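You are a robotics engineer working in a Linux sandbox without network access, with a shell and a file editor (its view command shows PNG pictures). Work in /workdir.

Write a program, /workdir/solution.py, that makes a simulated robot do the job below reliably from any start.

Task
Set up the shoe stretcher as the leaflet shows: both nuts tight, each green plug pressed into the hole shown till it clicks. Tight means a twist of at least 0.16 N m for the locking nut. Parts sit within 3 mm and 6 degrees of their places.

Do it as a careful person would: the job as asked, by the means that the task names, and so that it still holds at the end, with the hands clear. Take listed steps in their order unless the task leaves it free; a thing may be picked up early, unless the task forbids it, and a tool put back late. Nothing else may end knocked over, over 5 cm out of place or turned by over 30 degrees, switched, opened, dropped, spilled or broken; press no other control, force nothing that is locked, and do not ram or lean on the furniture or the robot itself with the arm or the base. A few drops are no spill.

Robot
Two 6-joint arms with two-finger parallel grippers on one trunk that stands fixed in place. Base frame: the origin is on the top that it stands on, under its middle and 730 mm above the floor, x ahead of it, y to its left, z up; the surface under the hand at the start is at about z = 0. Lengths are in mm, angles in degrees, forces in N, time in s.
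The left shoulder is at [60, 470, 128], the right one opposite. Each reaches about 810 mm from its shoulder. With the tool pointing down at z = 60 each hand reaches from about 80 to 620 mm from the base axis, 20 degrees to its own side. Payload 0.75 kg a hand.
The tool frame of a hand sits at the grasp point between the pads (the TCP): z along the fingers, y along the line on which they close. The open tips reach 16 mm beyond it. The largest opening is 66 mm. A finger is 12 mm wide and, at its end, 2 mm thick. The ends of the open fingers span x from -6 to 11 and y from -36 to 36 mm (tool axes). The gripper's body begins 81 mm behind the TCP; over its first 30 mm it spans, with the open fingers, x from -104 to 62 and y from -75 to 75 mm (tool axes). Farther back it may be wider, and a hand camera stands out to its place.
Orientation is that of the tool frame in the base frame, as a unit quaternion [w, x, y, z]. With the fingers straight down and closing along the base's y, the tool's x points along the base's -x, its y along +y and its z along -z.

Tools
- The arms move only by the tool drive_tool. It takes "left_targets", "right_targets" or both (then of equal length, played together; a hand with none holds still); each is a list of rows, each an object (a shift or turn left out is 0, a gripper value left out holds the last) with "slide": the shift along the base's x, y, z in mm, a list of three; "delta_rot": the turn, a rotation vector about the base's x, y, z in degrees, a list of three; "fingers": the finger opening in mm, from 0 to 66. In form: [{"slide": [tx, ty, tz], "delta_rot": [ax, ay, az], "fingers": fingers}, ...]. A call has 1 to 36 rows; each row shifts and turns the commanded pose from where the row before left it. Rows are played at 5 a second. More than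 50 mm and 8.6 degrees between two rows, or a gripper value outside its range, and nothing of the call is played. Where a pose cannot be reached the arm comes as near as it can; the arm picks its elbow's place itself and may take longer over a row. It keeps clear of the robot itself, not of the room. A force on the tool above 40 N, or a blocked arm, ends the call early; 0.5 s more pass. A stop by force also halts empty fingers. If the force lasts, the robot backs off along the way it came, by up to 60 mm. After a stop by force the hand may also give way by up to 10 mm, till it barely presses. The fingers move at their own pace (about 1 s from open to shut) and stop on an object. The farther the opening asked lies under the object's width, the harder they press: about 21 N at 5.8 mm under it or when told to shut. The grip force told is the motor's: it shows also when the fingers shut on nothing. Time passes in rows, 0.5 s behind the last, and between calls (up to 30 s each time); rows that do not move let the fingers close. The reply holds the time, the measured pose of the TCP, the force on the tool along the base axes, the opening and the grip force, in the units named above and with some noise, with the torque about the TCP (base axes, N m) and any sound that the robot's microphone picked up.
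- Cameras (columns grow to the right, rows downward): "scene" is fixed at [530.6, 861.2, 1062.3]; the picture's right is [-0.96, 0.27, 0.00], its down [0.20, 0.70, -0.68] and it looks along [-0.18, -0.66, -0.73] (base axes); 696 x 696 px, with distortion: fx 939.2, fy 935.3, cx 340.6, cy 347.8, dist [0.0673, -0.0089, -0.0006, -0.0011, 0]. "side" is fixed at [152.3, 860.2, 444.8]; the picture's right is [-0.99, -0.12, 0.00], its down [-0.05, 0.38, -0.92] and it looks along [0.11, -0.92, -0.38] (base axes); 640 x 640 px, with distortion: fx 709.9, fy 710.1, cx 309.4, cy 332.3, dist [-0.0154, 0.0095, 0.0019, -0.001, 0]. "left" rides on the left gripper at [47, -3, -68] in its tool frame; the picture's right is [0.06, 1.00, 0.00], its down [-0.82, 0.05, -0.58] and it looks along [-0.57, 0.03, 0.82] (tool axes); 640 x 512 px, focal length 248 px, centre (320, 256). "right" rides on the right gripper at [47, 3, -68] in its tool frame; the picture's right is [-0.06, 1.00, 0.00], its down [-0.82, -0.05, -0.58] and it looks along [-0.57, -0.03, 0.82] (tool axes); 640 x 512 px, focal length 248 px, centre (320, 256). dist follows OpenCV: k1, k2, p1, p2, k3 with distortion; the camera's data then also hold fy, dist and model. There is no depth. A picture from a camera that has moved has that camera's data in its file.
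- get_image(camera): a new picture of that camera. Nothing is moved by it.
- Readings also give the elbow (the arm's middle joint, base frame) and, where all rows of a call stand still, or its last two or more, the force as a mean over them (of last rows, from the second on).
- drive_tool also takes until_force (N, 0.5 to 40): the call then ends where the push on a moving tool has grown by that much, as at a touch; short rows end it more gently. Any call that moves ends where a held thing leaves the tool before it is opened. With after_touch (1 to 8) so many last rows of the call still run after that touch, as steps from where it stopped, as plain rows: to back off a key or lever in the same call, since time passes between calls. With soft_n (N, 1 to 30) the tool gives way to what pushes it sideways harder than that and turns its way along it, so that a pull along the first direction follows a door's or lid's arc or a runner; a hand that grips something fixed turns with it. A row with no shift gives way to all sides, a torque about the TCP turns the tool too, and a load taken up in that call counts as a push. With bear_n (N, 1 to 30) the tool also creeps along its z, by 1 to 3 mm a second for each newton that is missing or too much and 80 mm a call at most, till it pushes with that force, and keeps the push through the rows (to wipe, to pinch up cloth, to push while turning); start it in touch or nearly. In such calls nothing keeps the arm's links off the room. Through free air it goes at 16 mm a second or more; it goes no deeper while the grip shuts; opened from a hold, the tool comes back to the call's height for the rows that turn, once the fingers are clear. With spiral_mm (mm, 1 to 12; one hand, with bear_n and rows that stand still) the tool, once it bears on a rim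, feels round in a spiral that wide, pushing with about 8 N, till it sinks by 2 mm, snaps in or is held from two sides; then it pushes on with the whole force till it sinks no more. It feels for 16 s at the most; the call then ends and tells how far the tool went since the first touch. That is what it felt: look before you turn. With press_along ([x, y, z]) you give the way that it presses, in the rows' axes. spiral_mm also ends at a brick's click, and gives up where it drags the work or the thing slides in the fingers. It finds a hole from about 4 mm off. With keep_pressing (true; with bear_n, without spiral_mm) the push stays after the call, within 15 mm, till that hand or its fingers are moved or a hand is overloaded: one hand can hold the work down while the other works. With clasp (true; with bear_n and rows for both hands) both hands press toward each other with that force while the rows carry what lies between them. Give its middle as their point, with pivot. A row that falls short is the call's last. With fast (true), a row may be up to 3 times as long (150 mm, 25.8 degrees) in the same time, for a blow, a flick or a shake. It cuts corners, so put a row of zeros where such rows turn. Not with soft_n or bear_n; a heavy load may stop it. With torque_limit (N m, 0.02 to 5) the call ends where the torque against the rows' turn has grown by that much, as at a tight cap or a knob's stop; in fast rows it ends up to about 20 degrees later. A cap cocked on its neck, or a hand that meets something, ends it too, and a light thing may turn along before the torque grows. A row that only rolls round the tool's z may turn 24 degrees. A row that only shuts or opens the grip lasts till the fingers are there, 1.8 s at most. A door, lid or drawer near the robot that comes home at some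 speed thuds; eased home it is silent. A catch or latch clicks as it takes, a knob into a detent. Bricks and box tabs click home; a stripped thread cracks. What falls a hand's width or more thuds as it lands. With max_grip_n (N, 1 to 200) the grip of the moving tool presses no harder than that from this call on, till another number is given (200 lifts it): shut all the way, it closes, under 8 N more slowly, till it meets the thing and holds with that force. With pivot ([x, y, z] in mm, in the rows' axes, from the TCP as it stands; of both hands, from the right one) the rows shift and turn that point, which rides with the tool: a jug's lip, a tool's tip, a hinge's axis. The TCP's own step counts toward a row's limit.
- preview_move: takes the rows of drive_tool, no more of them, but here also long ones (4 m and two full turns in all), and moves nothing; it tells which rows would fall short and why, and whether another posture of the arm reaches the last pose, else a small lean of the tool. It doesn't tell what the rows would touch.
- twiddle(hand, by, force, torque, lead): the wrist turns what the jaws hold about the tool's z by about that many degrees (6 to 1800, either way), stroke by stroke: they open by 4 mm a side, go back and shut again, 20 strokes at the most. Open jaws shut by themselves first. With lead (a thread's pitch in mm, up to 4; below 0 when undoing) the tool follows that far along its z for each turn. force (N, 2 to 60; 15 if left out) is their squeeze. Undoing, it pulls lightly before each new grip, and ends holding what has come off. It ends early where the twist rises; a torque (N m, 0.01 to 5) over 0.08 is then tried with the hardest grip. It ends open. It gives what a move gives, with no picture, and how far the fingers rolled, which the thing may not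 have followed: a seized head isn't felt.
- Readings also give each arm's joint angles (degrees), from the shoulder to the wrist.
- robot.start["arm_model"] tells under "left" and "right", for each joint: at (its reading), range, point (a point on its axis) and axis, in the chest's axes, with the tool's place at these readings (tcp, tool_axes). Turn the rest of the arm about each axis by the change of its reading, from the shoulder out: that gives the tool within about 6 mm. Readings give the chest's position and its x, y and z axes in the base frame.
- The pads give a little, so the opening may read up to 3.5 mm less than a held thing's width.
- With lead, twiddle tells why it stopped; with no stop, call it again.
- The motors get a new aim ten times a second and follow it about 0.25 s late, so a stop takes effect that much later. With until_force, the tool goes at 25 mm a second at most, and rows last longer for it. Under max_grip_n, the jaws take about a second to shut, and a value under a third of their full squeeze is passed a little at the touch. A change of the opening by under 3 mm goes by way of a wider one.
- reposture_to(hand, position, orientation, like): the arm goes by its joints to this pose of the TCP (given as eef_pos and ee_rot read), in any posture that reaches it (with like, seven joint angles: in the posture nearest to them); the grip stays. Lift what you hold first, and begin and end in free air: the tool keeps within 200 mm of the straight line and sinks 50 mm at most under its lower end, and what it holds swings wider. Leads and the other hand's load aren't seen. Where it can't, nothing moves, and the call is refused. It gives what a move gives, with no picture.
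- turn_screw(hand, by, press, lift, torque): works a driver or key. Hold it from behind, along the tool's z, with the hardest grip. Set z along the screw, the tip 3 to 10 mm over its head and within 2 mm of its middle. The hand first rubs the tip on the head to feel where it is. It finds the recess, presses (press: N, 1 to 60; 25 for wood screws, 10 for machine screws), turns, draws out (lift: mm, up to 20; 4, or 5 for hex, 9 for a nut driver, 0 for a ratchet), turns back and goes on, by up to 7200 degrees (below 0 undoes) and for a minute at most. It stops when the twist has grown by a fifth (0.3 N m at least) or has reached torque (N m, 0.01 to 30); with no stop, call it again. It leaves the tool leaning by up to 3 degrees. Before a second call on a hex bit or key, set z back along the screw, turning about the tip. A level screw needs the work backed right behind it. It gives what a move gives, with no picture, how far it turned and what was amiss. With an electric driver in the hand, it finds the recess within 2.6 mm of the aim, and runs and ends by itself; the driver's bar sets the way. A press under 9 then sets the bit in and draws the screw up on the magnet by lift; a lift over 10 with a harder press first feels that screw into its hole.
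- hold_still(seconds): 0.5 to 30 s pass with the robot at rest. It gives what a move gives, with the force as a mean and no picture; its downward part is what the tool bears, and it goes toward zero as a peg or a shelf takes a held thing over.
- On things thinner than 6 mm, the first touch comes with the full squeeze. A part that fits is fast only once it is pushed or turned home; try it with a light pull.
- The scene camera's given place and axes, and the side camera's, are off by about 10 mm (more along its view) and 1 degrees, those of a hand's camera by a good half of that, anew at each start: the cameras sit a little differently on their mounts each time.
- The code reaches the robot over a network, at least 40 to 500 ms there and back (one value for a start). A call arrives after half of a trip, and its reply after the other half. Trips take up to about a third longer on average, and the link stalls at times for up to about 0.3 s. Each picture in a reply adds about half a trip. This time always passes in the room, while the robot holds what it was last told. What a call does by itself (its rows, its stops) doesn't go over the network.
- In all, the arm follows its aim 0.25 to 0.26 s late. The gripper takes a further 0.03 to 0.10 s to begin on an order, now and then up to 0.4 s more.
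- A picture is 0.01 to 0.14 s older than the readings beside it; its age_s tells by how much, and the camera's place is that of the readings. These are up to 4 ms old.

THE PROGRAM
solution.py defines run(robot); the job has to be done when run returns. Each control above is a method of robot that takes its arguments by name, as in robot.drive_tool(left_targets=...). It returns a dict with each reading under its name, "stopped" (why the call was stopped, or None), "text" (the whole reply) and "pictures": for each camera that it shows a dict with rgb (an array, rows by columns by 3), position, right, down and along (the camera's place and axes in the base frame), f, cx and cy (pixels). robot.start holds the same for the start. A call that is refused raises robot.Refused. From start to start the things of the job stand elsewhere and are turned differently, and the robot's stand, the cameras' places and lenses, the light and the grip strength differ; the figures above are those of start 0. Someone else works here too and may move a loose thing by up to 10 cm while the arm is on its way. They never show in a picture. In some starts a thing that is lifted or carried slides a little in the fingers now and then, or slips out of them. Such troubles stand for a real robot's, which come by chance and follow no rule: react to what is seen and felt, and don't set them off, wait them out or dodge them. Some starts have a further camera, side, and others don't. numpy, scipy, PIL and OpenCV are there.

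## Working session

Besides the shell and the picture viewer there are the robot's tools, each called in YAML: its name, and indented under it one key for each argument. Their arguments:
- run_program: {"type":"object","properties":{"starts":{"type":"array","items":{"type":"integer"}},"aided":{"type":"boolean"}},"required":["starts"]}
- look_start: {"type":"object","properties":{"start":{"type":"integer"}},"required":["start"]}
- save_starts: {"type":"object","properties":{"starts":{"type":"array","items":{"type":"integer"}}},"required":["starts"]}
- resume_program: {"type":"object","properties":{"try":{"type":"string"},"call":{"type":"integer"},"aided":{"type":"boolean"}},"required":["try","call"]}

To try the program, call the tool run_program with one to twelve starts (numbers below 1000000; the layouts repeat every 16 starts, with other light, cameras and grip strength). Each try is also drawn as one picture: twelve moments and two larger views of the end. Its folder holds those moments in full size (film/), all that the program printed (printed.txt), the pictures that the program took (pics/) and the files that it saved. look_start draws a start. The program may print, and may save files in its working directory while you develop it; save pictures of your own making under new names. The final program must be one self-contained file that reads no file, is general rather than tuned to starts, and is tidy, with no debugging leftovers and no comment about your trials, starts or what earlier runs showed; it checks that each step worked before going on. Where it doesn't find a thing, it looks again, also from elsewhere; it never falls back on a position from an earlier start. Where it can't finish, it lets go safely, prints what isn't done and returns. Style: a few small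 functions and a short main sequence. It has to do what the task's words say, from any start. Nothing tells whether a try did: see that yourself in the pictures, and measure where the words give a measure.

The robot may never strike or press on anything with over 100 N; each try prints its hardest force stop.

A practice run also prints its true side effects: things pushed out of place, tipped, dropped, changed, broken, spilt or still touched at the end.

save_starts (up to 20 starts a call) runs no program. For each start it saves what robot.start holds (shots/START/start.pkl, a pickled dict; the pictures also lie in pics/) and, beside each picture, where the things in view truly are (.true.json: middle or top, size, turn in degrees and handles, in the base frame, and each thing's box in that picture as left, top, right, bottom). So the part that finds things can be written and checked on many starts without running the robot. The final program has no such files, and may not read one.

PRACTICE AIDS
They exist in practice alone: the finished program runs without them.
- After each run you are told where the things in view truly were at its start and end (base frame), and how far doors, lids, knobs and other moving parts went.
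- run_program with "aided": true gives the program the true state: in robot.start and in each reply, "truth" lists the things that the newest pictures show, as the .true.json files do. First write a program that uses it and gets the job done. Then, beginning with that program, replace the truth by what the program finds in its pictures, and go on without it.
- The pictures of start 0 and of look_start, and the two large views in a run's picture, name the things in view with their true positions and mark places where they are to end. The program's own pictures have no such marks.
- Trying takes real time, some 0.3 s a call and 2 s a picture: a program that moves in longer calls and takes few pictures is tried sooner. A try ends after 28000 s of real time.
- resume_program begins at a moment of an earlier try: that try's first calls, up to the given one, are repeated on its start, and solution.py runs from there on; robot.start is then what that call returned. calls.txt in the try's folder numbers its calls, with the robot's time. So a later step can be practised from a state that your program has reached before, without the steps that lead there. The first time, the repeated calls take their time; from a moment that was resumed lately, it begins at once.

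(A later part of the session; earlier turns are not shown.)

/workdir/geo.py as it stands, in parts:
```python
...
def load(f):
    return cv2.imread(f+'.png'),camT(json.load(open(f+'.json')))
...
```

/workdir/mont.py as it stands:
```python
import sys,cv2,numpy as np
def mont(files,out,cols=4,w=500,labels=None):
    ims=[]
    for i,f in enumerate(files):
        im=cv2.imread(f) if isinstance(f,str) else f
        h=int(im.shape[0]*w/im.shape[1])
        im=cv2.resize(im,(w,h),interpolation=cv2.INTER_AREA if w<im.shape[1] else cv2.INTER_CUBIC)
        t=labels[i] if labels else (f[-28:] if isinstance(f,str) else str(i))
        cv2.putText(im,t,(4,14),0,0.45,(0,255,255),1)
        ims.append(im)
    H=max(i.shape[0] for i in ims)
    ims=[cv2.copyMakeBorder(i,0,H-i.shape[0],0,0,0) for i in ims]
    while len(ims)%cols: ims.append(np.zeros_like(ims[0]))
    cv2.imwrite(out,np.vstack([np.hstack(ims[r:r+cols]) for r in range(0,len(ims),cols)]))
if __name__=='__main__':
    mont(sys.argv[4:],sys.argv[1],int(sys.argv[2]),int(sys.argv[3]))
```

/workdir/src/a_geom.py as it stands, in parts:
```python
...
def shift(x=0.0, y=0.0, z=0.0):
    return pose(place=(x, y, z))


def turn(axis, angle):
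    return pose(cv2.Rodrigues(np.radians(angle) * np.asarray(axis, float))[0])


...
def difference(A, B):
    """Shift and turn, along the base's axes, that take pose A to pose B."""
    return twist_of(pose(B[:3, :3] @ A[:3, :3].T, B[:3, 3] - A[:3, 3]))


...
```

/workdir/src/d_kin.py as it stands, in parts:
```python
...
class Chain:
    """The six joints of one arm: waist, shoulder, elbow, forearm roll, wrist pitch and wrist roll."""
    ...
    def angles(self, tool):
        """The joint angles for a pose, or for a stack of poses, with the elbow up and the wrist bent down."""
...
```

```bash
cd /workdir && cat > t9.py <<'EOF'
from dv import *
from scipy.optimize import least_squares
np.set_printoptions(precision=2)
for s in (2,20,40):
  log=pickle.load(open(f'runs/007_start{s}/log.pkl','rb'))
  for h,sd in (('left',1),('right',-1)):
    ch=Chain(sd)
    idx=[i for i,e in enumerate(log) if e[0]=='step'][:40]
    S=np.array([[1,1,1,1,1,1],[-1,-1,-1,-1,-1,-1],[1,1,-1,1,-1,1],[-1,-1,1,-1,1,-1]]*10)
    C=np.array([log[i+1][1][h][0] for i in idx]);Q=ch.angles(np.array([log[i+1][1][h][1] for i in idx]))
    use=np.arange(40)%4!=0
    def feats(Q):
        a=np.radians(np.cumsum(Q[:,[1,2,4]],1));return np.sin(a[:,0]+.196),np.sin(a[:,1]),np.sin(a[:,2]),np.cos(a[:,2])
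    def res(x,raw=False):
        Cc=np.array([shift(*x[:3])@c@turn(x[3:6],1) for c in C]);e=ch.angles(Cc)-Q
        u,f,w,c=feats(Q);sag=np.zeros((40,6));sag[:,1]=x[12]*u+x[13]*f;sag[:,2]=x[14]*f+x[15]*w;sag[:,4]=x[16]*w
        r=(e-sag-S*x[6:12])
        return r if raw else np.r_[r[use].ravel(),x[12:]*.05]
    so=least_squares(res,np.zeros(17));x=so.x
    print(s,h,'off',x[:6],'band',x[6:12],'sag',x[12:],'rms',res(x,1)[use].std(0))
    if s==20 and h=='left':
        r=res(x,1)+S*x[6:12]
        for k in range(0,16): print(Q[k].round(1),r[k],np.array(log[idx[k]+1][1][h][2]))
        for l in log[-27:-12]:
            print(l[0],ch.angles(l[1][h][0]).round(1),ch.angles(l[1][h][1]).round(1),l[3])
EOF
python3 t9.py
```

```text
2 left off [-0.24 -0.49  8.    0.84 -0.68  0.02] band [0.06 0.56 0.24 0.2  0.25 0.09] sag [-1.18 -0.38 -0.44  0.03 -0.2 ] rms [0.13 0.19 0.17 0.12 0.17 0.21]
2 right off [-0.85 -0.15  5.52 -0.64 -0.51 -0.04] band [0.04 0.63 0.34 0.21 0.16 0.02] sag [-0.92 -0.54 -0.28 -0.48 -0.03] rms [0.12 0.21 0.3  0.14 0.2  0.18]
20 left off [-0.45  0.25 10.25  1.17 -0.59  0.06] band [0.1  0.56 0.23 0.17 0.18 0.07] sag [-1.18 -0.56 -0.33 -0.13 -0.35] rms [0.23 0.22 0.27 0.14 0.2  0.28]
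[39.5 -1.1 98.3  1.8 86.4 40. ] [ 0.42  0.31  0.5   0.19 -0.04  0.36] [ 1.3 -1.3  2.2]
[37.6 -2.8 95.9 -0.6 83.7 37.1] [ 0.27 -0.74 -0.33 -0.34 -0.36  0.13] [ 1.3  0.7 -3. ]
[39.5 -1.3 95.9  1.8 83.3 39.7] [ 0.42  0.68 -0.14  0.17 -0.03  0.68] [-1.3  1.2  1.6]
[37.8 -3.3 98.5 -0.8 86.2 37.3] [ 0.08 -0.35  0.15 -0.1   0.19 -0.05] [ 5.6 -5.1  1.2]
[ 57.9 -15.1 127.9   1.4  70.2  58.3] [ 0.61  0.81  0.15  0.21 -0.    0.65] [0.3 0.1 1.9]
[ 57.2 -16.8 125.9  -1.4  67.1  56.4] [-0.77 -0.23 -0.93  0.11 -0.01 -0.7 ] [-1.  -0.4 -2.6]
[ 58.9 -14.6 125.6   1.2  67.1  59.3] [-0.36  0.44 -0.54  0.37 -0.06 -0.37] [-2.8  4.6 -2.6]
[ 56.9 -17.1 127.9  -1.1  70.   56.1] [-0.51 -0.14 -0.02 -0.16  0.26 -0.33] [ 3.  -4.5 -0.4]
[24.  15.9 92.   1.9 75.9 24.2] [0.2  0.63 0.22 0.39 0.16 0.21] [0.  0.4 2.1]
[22.4 14.4 89.1 -0.6 73.7 21.4] [-0.27 -0.63 -0.07  0.01 -0.51 -0.14] [ 1.  -1.1 -3.9]
[24.  15.8 89.3  2.2 72.9 24.5] [ 0.13  0.91 -0.08  0.18  0.14 -0.07] [0.3 0.3 2.7]
[22.3 14.2 92.1 -0.5 75.8 21.6] [-0.15 -0.56 -0.07 -0.06  0.42 -0.3 ] [ 6.3 -3.  -0.6]
[36.5 21.9 77.9 -4.1 75.7 37.9] [-0.03  0.86  0.08  0.13  0.31 -0.04] [ 0.2 -0.1  1. ]
[34.5 21.  74.8 -6.6 73.5 34.7] [-0.05 -0.93 -0.07 -0.22 -0.39 -0.  ] [ 0.6 -1.  -3. ]
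[36.2 22.3 74.7 -3.8 73.  37.4] [ 0.31  0.65  0.2  -0.09 -0.03  0.43] [-3.1  2.5  0.7]
[34.5 20.6 77.2 -6.5 76.4 35. ] [-0.01 -0.66  0.53 -0.35 -0.31 -0.21] [ 6.2 -4.1 -0.6]
step [ -1.  -28.6 142.7  -1.5  67.4  -1.5] [ -2.5 -29.8 141.7   0.2  69.1  -3.7] None
rest [ -1.  -28.6 142.7  -1.5  67.4  -1.5] [ -2.5 -29.7 141.8  -0.2  69.2  -3.5] None
go [41.3 41.9 39.6 -0.2 98.7 24.1] [41.  41.6 40.1  0.5 98.7 23.5] None
go [ 48.4  53.7  22.4   0.  103.9  28.4] [ 43.7  51.6  25.9   0.  102.8  28. ] None
rest [ 48.4  53.7  22.4  -0.  103.9  28.4] [ 43.7  51.8  25.5   0.1 103.1  28. ] None
step [ 49.4  55.2  23.9   1.5 105.4  29.9] [ 43.8  52.8  25.3  -0.2 103.4  28.3] stopped in row 2 (left hand): the arm was blocked (hand on the other arm); the commanded pose is now the measured one
rest [ 49.4  55.2  23.9   1.5 105.4  29.9] [ 43.8  52.6  25.7  -0.2 103.1  28.2] None
step [ 47.4  52.2  20.9  -1.5 102.4  26.9] [ 41.8  52.9  14.8  -1.9 103.5  25.1] None
rest [ 47.4  52.2  20.9  -1.5 102.4  26.9] [ 41.8  53.4  13.3  -1.9 104.4  25.1] None
step [ 49.4  55.2  20.9   1.5 102.4  29.9] [42.8 52.8 23.7  0.3 99.8 28.2] None
rest [ 49.4  55.2  20.9   1.5 102.4  29.9] [42.8 52.4 24.2  0.3 99.5 28.3] None
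step [ 47.4  52.2  23.9  -1.5 105.4  26.9] [ 41.4  52.5  20.6  -2.  105.2  25.1] None
rest [ 47.4  52.2  23.9  -1.5 105.4  26.9] [ 41.4  52.5  20.6  -2.  105.2  25.1] None
go [39.2 -1.9 97.6  0.  84.2 39.2] [30.9 -0.5 90.9 -1.6 86.2 34.7] None
rest [39.2 -1.9 97.6  0.  84.2 39.2] [30.9 -0.6 91.1 -1.6 86.2 34.8] None
20 right off [-0.84 -1.09  5.16 -0.6  -0.44  0.12] band [0.09 0.6  0.24 0.1  0.18 0.11] sag [-0.91 -0.73 -0.16 -0.71  0.02] rms [0.19 0.23 0.24 0.14 0.21 0.24]
40 left off [ 0.82  0.57 10.01  1.02 -0.75 -0.18] band [0.03 0.58 0.31 0.25 0.15 0.04] sag [-1.17 -0.4  -0.59  0.03 -0.17] rms [0.18 0.25 0.19 0.18 0.19 0.26]
40 right off [ 1.35  1.4   5.27 -0.6  -0.78  0.11] band [0.09 0.57 0.33 0.13 0.23 0.15] sag [-0.83 -0.2  -0.78 -0.07 -0.12] rms [0.13 0.23 0.23 0.12 0.24 0.2 ]
```

```bash
cd /workdir && cat > t10.py <<'EOF'
from dv import *
np.set_printoptions(precision=2)
for s,h,sd,off in ((20,'left',1,[-0.45,0.25,10.25,1.17,-0.59,0.06]),(2,'left',1,[-0.24,-0.49,8.,0.84,-0.68,0.02])):
    log=pickle.load(open(f'runs/007_start{s}/log.pkl','rb'));ch=Chain(sd);prev=None
    for l in log[:32]:
        c=shift(*off[:3])@l[1][h][0]@turn(off[3:],1);T=l[1][h][1];q=ch.angles(T);d=difference(T,c)
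        R=turn(Z,q[0]*sd)[:3,:3]
        print(l[0].ljust(4),q.round(1),ch.angles(c)-q,'rad/tan/z',(R@d[:3]).round(1),(R@d[3:]).round(2))
EOF
python3 t10.py
```

```text
go   [38.9 -1.6 97.   0.4 85.  38.8] [ 0.03 -1.31 -0.13  0.18 -0.2  -0.04] rad/tan/z [-0.6 -0.8  8.7] [-0.18 -1.64 -0.05]
rest [38.9 -1.6 97.   0.4 85.  38.8] [ 0.02 -1.3  -0.16  0.18 -0.18 -0.05] rad/tan/z [-0.5 -0.7  8.8] [-0.18 -1.64 -0.05]
step [39.5 -1.  98.1  1.8 86.4 40. ] [ 0.43 -0.47  0.37  0.18 -0.02  0.37] rad/tan/z [-2.  -3.1  0.9] [-0.15 -0.11 -0.04]
rest [39.5 -1.1 98.3  1.8 86.4 40. ] [ 0.42 -0.45  0.18  0.19 -0.02  0.36] rad/tan/z [-1.2 -3.1  1.7] [-0.17 -0.27 -0.03]
step [37.6 -2.8 96.  -0.6 83.7 37.1] [ 0.2  -1.46 -0.77 -0.24 -0.35  0.05] rad/tan/z [ 1.7 -0.4 13.4] [ 0.23 -2.58 -0.16]
rest [37.6 -2.8 95.9 -0.6 83.7 37.1] [ 0.27 -1.47 -0.67 -0.34 -0.37  0.13] rad/tan/z [ 1.4 -0.5 12.9] [ 0.32 -2.51 -0.16]
step [39.5 -1.4 95.9  1.8 83.4 39.6] [ 0.44 -0.05 -0.47  0.18 -0.08  0.71] rad/tan/z [ 1.9 -3.4  2.9] [-0.21 -0.57  0.28]
rest [39.5 -1.3 95.9  1.8 83.3 39.7] [ 0.42 -0.08 -0.48  0.18 -0.04  0.68] rad/tan/z [ 1.8 -3.2  3.1] [-0.21 -0.57  0.28]
step [37.8 -3.2 98.3 -0.6 86.3 37.3] [ 0.06 -1.23  0.01 -0.33  0.06 -0.05] rad/tan/z [-1.9  0.8  7.2] [ 0.32 -1.16 -0.14]
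rest [37.8 -3.3 98.5 -0.8 86.2 37.3] [ 0.08 -1.07 -0.18 -0.1   0.2  -0.05] rad/tan/z [-1.5 -0.1  7.2] [ 0.09 -1.05 -0.13]
go   [ 56.9 -15.4 126.3   0.2  69.1  56.7] [ 0.62 -0.72 -0.11 -0.03 -0.43  0.69] rad/tan/z [ 2.1 -2.7  3.9] [ 0.01 -1.27  0.06]
rest [ 56.9 -15.6 126.5   0.1  68.9  56.7] [ 0.59 -0.54 -0.34  0.01 -0.23  0.64] rad/tan/z [ 2.6 -2.7  4.2] [-0.02 -1.11  0.06]
step [ 58.  -15.1 127.9   1.3  70.2  58.4] [ 0.56  0.39 -0.14  0.32  0.05  0.57] rad/tan/z [ 0.4 -3.4 -1. ] [-0.26  0.32  0.13]
rest [ 57.9 -15.1 127.9   1.4  70.2  58.3] [ 0.61  0.38 -0.15  0.22  0.02  0.65] rad/tan/z [ 0.6 -3.3 -0.9] [-0.16  0.26  0.13]
step [ 57.2 -16.8 125.8  -1.4  67.2  56.4] [-0.74 -0.73 -1.23  0.07 -0.13 -0.65] rad/tan/z [ 6.5  3.3 10. ] [-0.   -2.08  0.11]
rest [ 57.2 -16.8 125.9  -1.4  67.1  56.4] [-0.77 -0.65 -1.25  0.11 -0.03 -0.7 ] rad/tan/z [6.3 3.3 9.7] [-0.04 -1.92  0.11]
step [ 58.9 -14.6 125.6   1.2  67.1  59.3] [-0.34  0.04 -0.91  0.38 -0.07 -0.35] rad/tan/z [5.1 0.4 4.4] [-0.33 -0.95  0.13]
rest [ 58.9 -14.6 125.6   1.2  67.1  59.3] [-0.36 -0.02 -0.85  0.38 -0.07 -0.37] rad/tan/z [4.8 0.5 4.4] [-0.33 -0.95  0.13]
step [ 57.  -17.  127.8  -1.1  69.9  56.1] [-0.54 -0.69 -0.19 -0.15  0.28 -0.36] rad/tan/z [0.  2.8 3.9] [ 0.14 -0.59  0.13]
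rest [ 56.9 -17.1 127.9  -1.1  70.   56.1] [-0.51 -0.54 -0.33 -0.15  0.26 -0.33] rad/tan/z [0.8 2.7 3.9] [ 0.14 -0.59  0.13]
go   [23.3 14.3 91.4  0.7 74.4 23.2] [-0.13 -0.24 -1.1   0.19  0.25 -0.35] rad/tan/z [4.5 0.3 7.4] [-0.18 -1.09 -0.17]
rest [23.3 14.4 91.2  0.7 74.4 23.2] [-0.16 -0.35 -0.92  0.19  0.18 -0.37] rad/tan/z [3.9 0.5 7.3] [-0.18 -1.09 -0.17]
step [23.9 15.9 91.9  1.9 75.9 24.1] [ 0.26 -0.37  0.06  0.39  0.22  0.39] rad/tan/z [-1.  -3.2  2.5] [-0.35 -0.07  0.24]
rest [24.  15.9 92.   1.9 75.9 24.2] [ 0.19 -0.44 -0.08  0.39  0.19  0.21] rad/tan/z [-0.1 -2.7  3.7] [-0.36 -0.33  0.13]
step [22.4 14.4 89.2 -0.2 73.7 21.3] [-0.23 -1.72 -0.5  -0.3  -0.53 -0.01] rad/tan/z [ 3.7  2.8 15.8] [ 0.3  -2.74  0.15]
rest [22.4 14.4 89.1 -0.6 73.7 21.4] [-0.27 -1.69 -0.4   0.01 -0.53 -0.14] rad/tan/z [ 3.3  2.  15.1] [ 0.   -2.62  0.14]
step [24.1 15.7 89.3  2.  72.9 24.4] [ 0.11 -0.13 -0.4   0.34  0.15 -0.02] rad/tan/z [ 1.4 -2.   3.1] [-0.33 -0.39 -0.05]
rest [24.  15.8 89.3  2.2 72.9 24.5] [ 0.13 -0.17 -0.4   0.19  0.13 -0.07] rad/tan/z [ 1.5 -1.6  3.4] [-0.18 -0.45 -0.16]
step [22.3 14.3 92.  -0.5 75.8 21.6] [-0.16 -1.67 -0.3  -0.06  0.42 -0.3 ] rad/tan/z [ 0.   1.3 13.6] [ 0.05 -1.55 -0.16]
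rest [22.3 14.2 92.1 -0.5 75.8 21.6] [-0.15 -1.6  -0.38 -0.06  0.43 -0.29] rad/tan/z [ 0.4  1.3 13.5] [ 0.05 -1.55 -0.16]
go   [35.1 20.5 76.9 -4.9 74.9 35.9] [ 0.34 -0.25 -0.95 -0.47 -0.35  0.47] rad/tan/z [ 5.1 -1.4  7.9] [ 0.39 -1.59  0.03]
rest [35.4 20.4 77.  -5.4 74.4 36.3] [ 0.11 -0.19 -1.07  0.09  0.18 -0.02] rad/tan/z [ 3.7 -1.3  7.7] [-0.09 -1.08 -0.1 ]
go   [39.2 -1.6 97.1  0.1 84.8 39.1] [-0.05 -1.1  -0.04  0.1  -0.26  0.04] rad/tan/z [-0.4 -0.1  6.9] [-0.09 -1.4   0.1 ]
rest [39.2 -1.6 97.1  0.1 84.8 39.1] [-0.04 -1.07 -0.11  0.1  -0.22  0.04] rad/tan/z [-0.3 -0.1  7.1] [-0.09 -1.4   0.1 ]
step [39.9 -1.3 98.7  1.4 85.7 40.4] [ 0.23  0.1  -0.1   0.32  0.39  0.3 ] rad/tan/z [-0.8 -2.5 -0. ] [-0.3  0.4  0.1]
rest [39.9 -1.1 98.6  1.4 85.9 40.3] [ 0.25 -0.13 -0.06  0.27  0.16  0.33] rad/tan/z [-0.5 -2.4  1.1] [-0.25 -0.01  0.11]
step [38.1 -2.9 96.4 -0.9 83.6 37.6] [-0.03 -1.15 -0.93 -0.38 -0.5  -0.12] rad/tan/z [ 3.4  1.5 12.4] [ 0.39 -2.59 -0.11]
rest [38.1 -3.  96.3 -1.  83.5 37.5] [-0.03 -1.12 -0.81 -0.24 -0.48 -0.01] rad/tan/z [ 2.9  1.  11.5] [ 0.24 -2.41 -0.  ]
step [40.  -0.9 96.1  1.4 83.3 40.3] [ 0.2  -0.24 -0.57  0.25 -0.25  0.38] rad/tan/z [ 2.8 -2.1  4.6] [-0.27 -1.05  0.21]
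rest [39.9 -0.9 96.2  1.5 83.2 40.2] [ 0.22 -0.22 -0.62  0.17 -0.15  0.42] rad/tan/z [ 2.6 -2.   4.7] [-0.18 -0.97  0.21]
step [38.2 -3.2 98.7 -1.1 85.8 37.8] [-0.05 -0.95 -0.2  -0.19  0.34 -0.25] rad/tan/z [-1.7  0.9  6.6] [ 0.19 -0.81 -0.21]
rest [38.2 -3.2 98.6 -1.2 86.1 37.7] [-0.06 -0.96 -0.16 -0.08  0.07 -0.16] rad/tan/z [-0.9  0.6  6.4] [ 0.08 -1.04 -0.1 ]
go   [ 57.4 -14.6 126.1  -0.2  68.6  57.3] [ 0.33 -1.03  0.14  0.03 -0.22  0.41] rad/tan/z [ 0.  -1.6  4. ] [-0.04 -1.11  0.09]
rest [ 57.4 -14.7 126.1  -0.2  68.6  57.4] [ 0.32 -0.99  0.07  0.03 -0.18  0.4 ] rad/tan/z [ 0.3 -1.5  4.2] [-0.04 -1.11  0.09]
step [ 58.5 -14.2 127.6   1.2  69.9  59.1] [ 0.24 -0.07  0.13  0.19  0.04  0.22] rad/tan/z [-0.9 -1.7 -0.3] [-0.16  0.1   0.05]
rest [ 58.5 -14.2 127.7   1.3  69.9  59.1] [ 0.27 -0.06  0.07  0.08  0.02  0.28] rad/tan/z [-0.5 -1.4 -0.1] [-0.06  0.04  0.04]
step [ 56.8 -16.1 125.5  -1.4  67.   56.3] [-0.14 -1.   -0.8  -0.18 -0.15 -0.14] rad/tan/z [4.5 1.3 9. ] [ 0.19 -1.95 -0.06]
rest [ 56.9 -16.2 125.5  -1.5  66.8  56.4] [-0.18 -0.83 -0.79 -0.11 -0.02 -0.21] rad/tan/z [4.  1.2 8.1] [ 0.13 -1.63 -0.06]
step [ 58.6 -14.1 125.3   0.9  66.9  59.4] [ 0.12 -0.04 -0.59  0.37 -0.06 -0.08] rad/tan/z [ 3.4 -1.8  3.2] [-0.34 -0.69 -0.06]
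rest [ 58.6 -14.  125.3   1.   66.9  59.4] [ 0.13 -0.12 -0.55  0.27 -0.08 -0.03] rad/tan/z [ 3.2 -1.4  3.4] [-0.25 -0.75 -0.06]
step [ 56.8 -16.4 127.6  -1.3  69.6  56.2] [-0.13 -0.76  0.05 -0.26  0.31  0.01] rad/tan/z [-1.3  1.4  3.1] [ 0.25 -0.4   0.06]
rest [ 56.8 -16.4 127.6  -1.3  69.8  56.1] [-0.1  -0.79  0.06 -0.29  0.17  0.06] rad/tan/z [-0.9  1.4  3.2] [ 0.28 -0.56  0.05]
go   [23.5 14.4 91.5  0.2 73.9 23.4] [-0.06 -0.1  -1.13  0.3   0.37 -0.16] rad/tan/z [ 4.2 -0.6  6.5] [-0.29 -0.87 -0.02]
rest [23.4 14.5 91.5  0.2 73.9 23.4] [-0.06 -0.13 -1.12  0.3   0.38 -0.15] rad/tan/z [ 4.1 -0.6  6.6] [-0.29 -0.87 -0.02]
step [24.1 16.  92.   1.8 75.8 24.6] [ 0.33 -0.21 -0.06  0.2   0.04  0.19] rad/tan/z [ 0.2 -3.1  1.8] [-0.18 -0.22 -0.08]
rest [24.1 15.9 92.2  1.8 75.7 24.6] [ 0.33 -0.18 -0.19  0.2   0.14  0.19] rad/tan/z [ 0.5 -3.   2.2] [-0.18 -0.22 -0.08]
step [22.3 14.4 89.5 -0.7 73.4 21.9] [ 0.08 -1.53 -0.73 -0.23 -0.62 -0.24] rad/tan/z [ 5.3  0.1 15.7] [ 0.23 -2.87 -0.38]
rest [22.3 14.4 89.4 -0.7 73.5 21.9] [ 0.1  -1.49 -0.59 -0.18 -0.69 -0.23] rad/tan/z [ 4.8 -0.2 14.7] [ 0.19 -2.77 -0.38]
step [24.1 15.8 89.4  1.8 73.  24.4] [ 0.3   0.02 -0.41  0.21 -0.3   0.36] rad/tan/z [ 3.  -3.   2.1] [-0.22 -0.68  0.12]
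rest [24.1 15.9 89.3  1.8 73.1 24.5] [ 0.32 -0.04 -0.36  0.16 -0.39  0.27] rad/tan/z [ 3.1 -2.9  2.3] [-0.17 -0.78  0.01]
step [22.4 14.1 92.  -0.7 75.6 22. ] [ 0.02 -1.31 -0.19 -0.28  0.3  -0.26] rad/tan/z [-0.1  0.8 10.4] [ 0.27 -1.19 -0.35]
rest [22.4 14.1 92.1 -0.7 75.7 22. ] [-0.02 -1.3  -0.26 -0.22  0.22 -0.32] rad/tan/z [ 0.6  0.9 10.7] [ 0.2  -1.34 -0.35]
go   [35.4 20.5 77.1 -5.5 74.7 36.5] [ 0.26 -0.03 -1.11 -0.19 -0.3   0.17] rad/tan/z [ 5.6 -1.6  6.8] [ 0.16 -1.45 -0.15]
rest [35.4 20.5 77.1 -5.6 74.6 36.5] [ 0.25 -0.01 -1.13 -0.12 -0.2   0.14] rad/tan/z [ 5.4 -1.8  6.7] [ 0.09 -1.36 -0.15]
```

```bash
cd /workdir
cat runs/004_start0/pics/005_*.json; python3 - <<'EOF'
import pickle,numpy as np
log=pickle.load(open('/workdir/runs/005_start1/log.pkl','rb'))
for n,k,r in log:
    if n=='get_image':
        print({a:b for a,b in r['pic'].items() if a!='rgb'},r.keys(),r['text'][:300]);print(r['reading']['left_eef_pos'],r['reading']['left_ee_rot']);break
import json
for s in (0,1,3,5,6,7,9,11,12,14,15):
    seen={}
    import glob
    for f in glob.glob(f'/workdir/shots/{s}/pics/*.true.json'):
        d=json.load(open(f))
        for t in (d if isinstance(d,list) else d.get('things',[])):
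            seen[str(t.get('centre'))]=t
    for t in seen.values():
        if ('plug' in t['name'] or 'nut' in t['name']) and any('tip' in k or 'tilt' in k or 'lean' in k for k in t): print(s,{k:v for k,v in t.items() if k not in('box','handles')})
print(t)
EOF
```

```text
{'position': array([312.1, 232.2, 198.6]), 'right': array([-0.0633,  0.998 ,  0.0048]), 'down': array([0.9785, 0.0611, 0.1966]), 'along': array([ 0.1959,  0.017 , -0.9805]), 'f': 247.7, 'cx': 320.0, 'cy': 256.0, 'age_s': 0.108} dict_keys(['stopped', 'text', 'taken', 'truth', 'tag', 'reading', 'pic']) taken
[327.4, 234.0, 117.0] [-0.206, -0.002, 0.978, -0.009]
0 {'name': 'bunion plug', 'centre': [482.0, 210.0, 23.0], 'size': [20.0, 20.0, 22.0], 'yaw': 95.0, 'tilt': 0, 'foot_top_z': [12.0, 34.0]}
0 {'name': 'bunion plug', 'centre': [165.0, 186.0, 11.0], 'size': [20.0, 20.0, 22.0], 'yaw': 116.0, 'tilt': 0, 'foot_top_z': [0.0, 22.0]}
0 {'name': 'locking nut', 'centre': [180.0, 142.0, 8.0], 'size': [30.0, 30.0, 16.0], 'yaw': -101.0, 'tilt': 0, 'foot_top_z': [0.0, 16.0]}
0 {'name': 'bunion plug', 'centre': [491.0, -334.0, 23.0], 'size': [20.0, 20.0, 22.0], 'yaw': 74.0, 'tilt': 0, 'foot_top_z': [12.0, 34.0]}
0 {'name': 'bunion plug', 'centre': [415.0, -243.0, 23.0], 'size': [20.0, 20.0, 22.0], 'yaw': 70.0, 'tilt': 0, 'foot_top_z': [12.0, 34.0]}
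0 {'name': 'locking nut', 'centre': [516.0, -414.0, 14.0], 'size': [30.0, 30.0, 16.0], 'yaw': 66.0, 'tilt': 90, 'foot_top_z': [-6.0, 33.0]}
1 {'name': 'bunion plug', 'centre': [496.0, 262.0, 23.0], 'size': [20.0, 20.0, 22.0], 'yaw': -49.0, 'tilt': 0, 'foot_top_z': [12.0, 34.0]}
1 {'name': 'bunion plug', 'centre': [524.0, 147.0, 12.0], 'size': [20.0, 20.0, 22.0], 'yaw': -30.0, 'tilt': 139, 'foot_top_z': [-4.0, 29.0]}
1 {'name': 'locking nut', 'centre': [259.0, 131.0, 20.0], 'size': [30.0, 30.0, 16.0], 'yaw': 84.0, 'tilt': 0, 'foot_top_z': [12.0, 28.0]}
1 {'name': 'bunion plug', 'centre': [272.0, -235.0, 23.0], 'size': [20.0, 20.0, 22.0], 'yaw': -123.0, 'tilt': 0, 'foot_top_z': [12.0, 34.0]}
1 {'name': 'bunion plug', 'centre': [130.0, -284.0, 10.0], 'size': [20.0, 20.0, 22.0], 'yaw': -90.0, 'tilt': 90, 'foot_top_z': [-3.0, 24.0]}
1 {'name': 'locking nut', 'centre': [279.0, -445.0, 20.0], 'size': [30.0, 30.0, 16.0], 'yaw': -78.0, 'tilt': 0, 'foot_top_z': [12.0, 28.0]}
3 {'name': 'bunion plug', 'centre': [257.0, 155.0, 23.0], 'size': [20.0, 20.0, 22.0], 'yaw': -118.0, 'tilt': 0, 'foot_top_z': [12.0, 34.0]}
3 {'name': 'bunion plug', 'centre': [503.0, 290.0, 23.0], 'size': [20.0, 20.0, 22.0], 'yaw': 88.0, 'tilt': 0, 'foot_top_z': [12.0, 34.0]}
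3 {'name': 'locking nut', 'centre': [311.0, 301.0, 20.0], 'size': [30.0, 30.0, 16.0], 'yaw': -90.0, 'tilt': 0, 'foot_top_z': [12.0, 28.0]}
3 {'name': 'bunion plug', 'centre': [459.0, -542.0, 10.0], 'size': [20.0, 20.0, 22.0], 'yaw': 11.0, 'tilt': 90, 'foot_top_z': [-2.0, 22.0]}
3 {'name': 'bunion plug', 'centre': [376.0, -316.0, 23.0], 'size': [20.0, 20.0, 22.0], 'yaw': -167.0, 'tilt': 0, 'foot_top_z': [12.0, 34.0]}
3 {'name': 'locking nut', 'centre': [297.0, -382.0, 20.0], 'size': [30.0, 30.0, 16.0], 'yaw': -147.0, 'tilt': 0, 'foot_top_z': [12.0, 28.0]}
5 {'name': 'bunion plug', 'centre': [156.0, 190.0, 11.0], 'size': [20.0, 20.0, 22.0], 'yaw': -156.0, 'tilt': 0, 'foot_top_z': [0.0, 22.0]}
5 {'name': 'bunion plug', 'centre': [474.0, 348.0, 27.0], 'size': [20.0, 20.0, 22.0], 'yaw': 129.0, 'tilt': 2, 'foot_top_z': [15.0, 38.0]}
5 {'name': 'locking nut', 'centre': [226.0, 136.0, 20.0], 'size': [30.0, 30.0, 16.0], 'yaw': -28.0, 'tilt': 0, 'foot_top_z': [12.0, 28.0]}
5 {'name': 'bunion plug', 'centre': [429.0, -528.0, 11.0], 'size': [20.0, 20.0, 22.0], 'yaw': -52.0, 'tilt': 180, 'foot_top_z': [0.0, 22.0]}
5 {'name': 'bunion plug', 'centre': [152.0, -214.0, 11.0], 'size': [20.0, 20.0, 22.0], 'yaw': 166.0, 'tilt': 0, 'foot_top_z': [0.0, 22.0]}
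5 {'name': 'locking nut', 'centre': [184.0, -335.0, 12.0], 'size': [30.0, 30.0, 16.0], 'yaw': -142.0, 'tilt': 47, 'foot_top_z': [-8.0, 32.0]}
6 {'name': 'bunion plug', 'centre': [178.0, 32.0, 11.0], 'size': [20.0, 20.0, 22.0], 'yaw': 83.0, 'tilt': 0, 'foot_top_z': [0.0, 22.0]}
6 {'name': 'bunion plug', 'centre': [164.0, 239.0, 11.0], 'size': [20.0, 20.0, 22.0], 'yaw': 101.0, 'tilt': 0, 'foot_top_z': [0.0, 22.0]}
6 {'name': 'locking nut', 'centre': [163.0, 191.0, 8.0], 'size': [30.0, 30.0, 16.0], 'yaw': 140.0, 'tilt': 0, 'foot_top_z': [0.0, 16.0]}
6 {'name': 'bunion plug', 'centre': [446.0, -442.0, 11.0], 'size': [20.0, 20.0, 22.0], 'yaw': -114.0, 'tilt': 0, 'foot_top_z': [0.0, 22.0]}
6 {'name': 'bunion plug', 'centre': [240.0, -246.0, 26.0], 'size': [20.0, 20.0, 22.0], 'yaw': 170.0, 'tilt': 0, 'foot_top_z': [15.0, 37.0]}
6 {'name': 'locking nut', 'centre': [488.0, -382.0, 20.0], 'size': [30.0, 30.0, 16.0], 'yaw': -71.0, 'tilt': 0, 'foot_top_z': [12.0, 28.0]}
7 {'name': 'bunion plug', 'centre': [152.0, 143.0, 11.0], 'size': [20.0, 20.0, 22.0], 'yaw': -172.0, 'tilt': 0, 'foot_top_z': [0.0, 22.0]}
7 {'name': 'bunion plug', 'centre': [157.0, 91.0, 11.0], 'size': [20.0, 20.0, 22.0], 'yaw': 8.0, 'tilt': 0, 'foot_top_z': [0.0, 22.0]}
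7 {'name': 'locking nut', 'centre': [183.0, 187.0, 10.0], 'size': [30.0, 30.0, 16.0], 'yaw': 100.0, 'tilt': 23, 'foot_top_z': [-4.0, 25.0]}
7 {'name': 'bunion plug', 'centre': [159.0, -146.0, 11.0], 'size': [20.0, 20.0, 22.0], 'yaw': 52.0, 'tilt': 0, 'foot_top_z': [0.0, 22.0]}
7 {'name': 'bunion plug', 'centre': [152.0, -230.0, 11.0], 'size': [20.0, 20.0, 22.0], 'yaw': -59.0, 'tilt': 0, 'foot_top_z': [0.0, 22.0]}
7 {'name': 'locking nut', 'centre': [149.0, -345.0, 8.0], 'size': [30.0, 30.0, 16.0], 'yaw': 155.0, 'tilt': 0, 'foot_top_z': [0.0, 16.0]}
9 {'name': 'bunion plug', 'centre': [164.0, 231.0, 11.0], 'size': [20.0, 20.0, 22.0], 'yaw': 177.0, 'tilt': 0, 'foot_top_z': [0.0, 22.0]}
9 {'name': 'bunion plug', 'centre': [471.0, 367.0, 23.0], 'size': [20.0, 20.0, 22.0], 'yaw': 142.0, 'tilt': 0, 'foot_top_z': [12.0, 34.0]}
9 {'name': 'locking nut', 'centre': [310.0, 350.0, 20.0], 'size': [30.0, 30.0, 16.0], 'yaw': -90.0, 'tilt': 0, 'foot_top_z': [12.0, 28.0]}
9 {'name': 'bunion plug', 'centre': [174.0, -52.0, 11.0], 'size': [20.0, 20.0, 22.0], 'yaw': 172.0, 'tilt': 0, 'foot_top_z': [0.0, 22.0]}
9 {'name': 'bunion plug', 'centre': [295.0, -505.0, 10.0], 'size': [20.0, 20.0, 22.0], 'yaw': 28.0, 'tilt': 90, 'foot_top_z': [-2.0, 22.0]}
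9 {'name': 'locking nut', 'centre': [258.0, -382.0, 20.0], 'size': [30.0, 30.0, 16.0], 'yaw': 17.0, 'tilt': 0, 'foot_top_z': [12.0, 28.0]}
11 {'name': 'bunion plug', 'centre': [148.0, 116.0, 11.0], 'size': [20.0, 20.0, 22.0], 'yaw': -89.0, 'tilt': 0, 'foot_top_z': [0.0, 22.0]}
11 {'name': 'bunion plug', 'centre': [258.0, 149.0, 23.0], 'size': [20.0, 20.0, 22.0], 'yaw': 119.0, 'tilt': 0, 'foot_top_z': [12.0, 34.0]}
11 {'name': 'locking nut', 'centre': [155.0, 47.0, 8.0], 'size': [30.0, 30.0, 16.0], 'yaw': -3.0, 'tilt': 0, 'foot_top_z': [0.0, 16.0]}
11 {'name': 'bunion plug', 'centre': [243.0, -423.0, 23.0], 'size': [20.0, 20.0, 22.0], 'yaw': 20.0, 'tilt': 0, 'foot_top_z': [12.0, 34.0]}
11 {'name': 'bunion plug', 'centre': [129.0, -289.0, 9.0], 'size': [20.0, 20.0, 22.0], 'yaw': -128.0, 'tilt': 46, 'foot_top_z': [-7.0, 25.0]}
11 {'name': 'locking nut', 'centre': [333.0, -376.0, 20.0], 'size': [30.0, 30.0, 16.0], 'yaw': 92.0, 'tilt': 0, 'foot_top_z': [12.0, 28.0]}
12 {'name': 'bunion plug', 'centre': [245.0, 113.0, 23.0], 'size': [20.0, 20.0, 22.0], 'yaw': 14.0, 'tilt': 0, 'foot_top_z': [12.0, 34.0]}
12 {'name': 'bunion plug', 'centre': [164.0, 176.0, 11.0], 'size': [20.0, 20.0, 22.0], 'yaw': 95.0, 'tilt': 0, 'foot_top_z': [0.0, 22.0]}
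12 {'name': 'locking nut', 'centre': [177.0, 129.0, 14.0], 'size': [30.0, 30.0, 16.0], 'yaw': 87.0, 'tilt': 90, 'foot_top_z': [-6.0, 33.0]}
12 {'name': 'bunion plug', 'centre': [427.0, -494.0, 11.0], 'size': [20.0, 20.0, 22.0], 'yaw': -121.0, 'tilt': 0, 'foot_top_z': [0.0, 22.0]}
12 {'name': 'bunion plug', 'centre': [245.0, -392.0, 23.0], 'size': [20.0, 20.0, 22.0], 'yaw': 56.0, 'tilt': 0, 'foot_top_z': [12.0, 34.0]}
12 {'name': 'locking nut', 'centre': [341.0, -443.0, 20.0], 'size': [30.0, 30.0, 16.0], 'yaw': -118.0, 'tilt': 0, 'foot_top_z': [12.0, 28.0]}
14 {'name': 'bunion plug', 'centre': [496.0, 225.0, 23.0], 'size': [20.0, 20.0, 22.0], 'yaw': 149.0, 'tilt': 0, 'foot_top_z': [12.0, 34.0]}
14 {'name': 'bunion plug', 'centre': [152.0, -106.0, 11.0], 'size': [20.0, 20.0, 22.0], 'yaw': -122.0, 'tilt': 0, 'foot_top_z': [0.0, 22.0]}
14 {'name': 'locking nut', 'centre': [154.0, 107.0, 8.0], 'size': [30.0, 30.0, 16.0], 'yaw': 132.0, 'tilt': 0, 'foot_top_z': [0.0, 16.0]}
14 {'name': 'bunion plug', 'centre': [278.0, -418.0, 23.0], 'size': [20.0, 20.0, 22.0], 'yaw': 1.0, 'tilt': 180, 'foot_top_z': [12.0, 34.0]}
14 {'name': 'bunion plug', 'centre': [230.0, -412.0, 23.0], 'size': [20.0, 20.0, 22.0], 'yaw': 35.0, 'tilt': 0, 'foot_top_z': [12.0, 34.0]}
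14 {'name': 'locking nut', 'centre': [260.0, -253.0, 20.0], 'size': [30.0, 30.0, 16.0], 'yaw': 114.0, 'tilt': 0, 'foot_top_z': [12.0, 28.0]}
15 {'name': 'bunion plug', 'centre': [181.0, 225.0, 11.0], 'size': [20.0, 20.0, 22.0], 'yaw': 21.0, 'tilt': 0, 'foot_top_z': [0.0, 22.0]}
15 {'name': 'bunion plug', 'centre': [451.0, 456.0, 11.0], 'size': [20.0, 20.0, 22.0], 'yaw': -121.0, 'tilt': 180, 'foot_top_z': [0.0, 22.0]}
15 {'name': 'locking nut', 'centre': [245.0, 165.0, 20.0], 'size': [30.0, 30.0, 16.0], 'yaw': -103.0, 'tilt': 0, 'foot_top_z': [12.0, 28.0]}
15 {'name': 'bunion plug', 'centre': [184.0, -27.0, 11.0], 'size': [20.0, 20.0, 22.0], 'yaw': 100.0, 'tilt': 0, 'foot_top_z': [0.0, 22.0]}
15 {'name': 'bunion plug', 'centre': [272.0, -234.0, 23.0], 'size': [20.0, 20.0, 22.0], 'yaw': 0.0, 'tilt': 0, 'foot_top_z': [12.0, 34.0]}
15 {'name': 'locking nut', 'centre': [454.0, -446.0, 8.0], 'size': [30.0, 30.0, 16.0], 'yaw': 66.0, 'tilt': 0, 'foot_top_z': [0.0, 16.0]}
{'name': 'shoe stretcher leaflet', 'centre': [633.0, -13.0, 133.0], 'size': [420.0, 193.0, 265.0], 'yaw': -91.0, 'tilt': 0, 'foot_top_z': [0.0, 265.0], 'box': [0, 227, 260, 512]}cat: 'runs/004_start0/pics/005_*.json': No such file or directory
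```

```bash
cd /workdir && python3 - <<'EOF'
from mont import mont
mont([f'shots/{s}/pics/000_{h}.png' for s in (0,3,6,7,10,13) for h in ('left','right')],'tmp/m.png',4,400)
EOF
ls runs/004_start0/pics | head -50 | tr '\n' ' '
```

```text
000_left.json 000_left.png 000_right.json 000_right.png 000_scene.json 000_scene.png 000_side.json 000_side.png 003_right.json 003_right.png 006_right.json 006_right.png 008_right.json 008_right.png 010_right.json 010_right.png 012_right.json 012_right.png 015_right.json 015_right.png 017_right.json 017_right.png 019_right.json 019_right.png 023_right.json 023_right.png 025_right.json 025_right.png 028_right.json 028_right.png 030_right.json 030_right.png 032_right.json 032_right.png 036_left.json 036_left.png 038_left.json 038_left.png 041_left.json 041_left.png 043_left.json 043_left.png 045_left.json 045_left.png 048_left.json 048_left.png 052_left.json 052_left.png 
```

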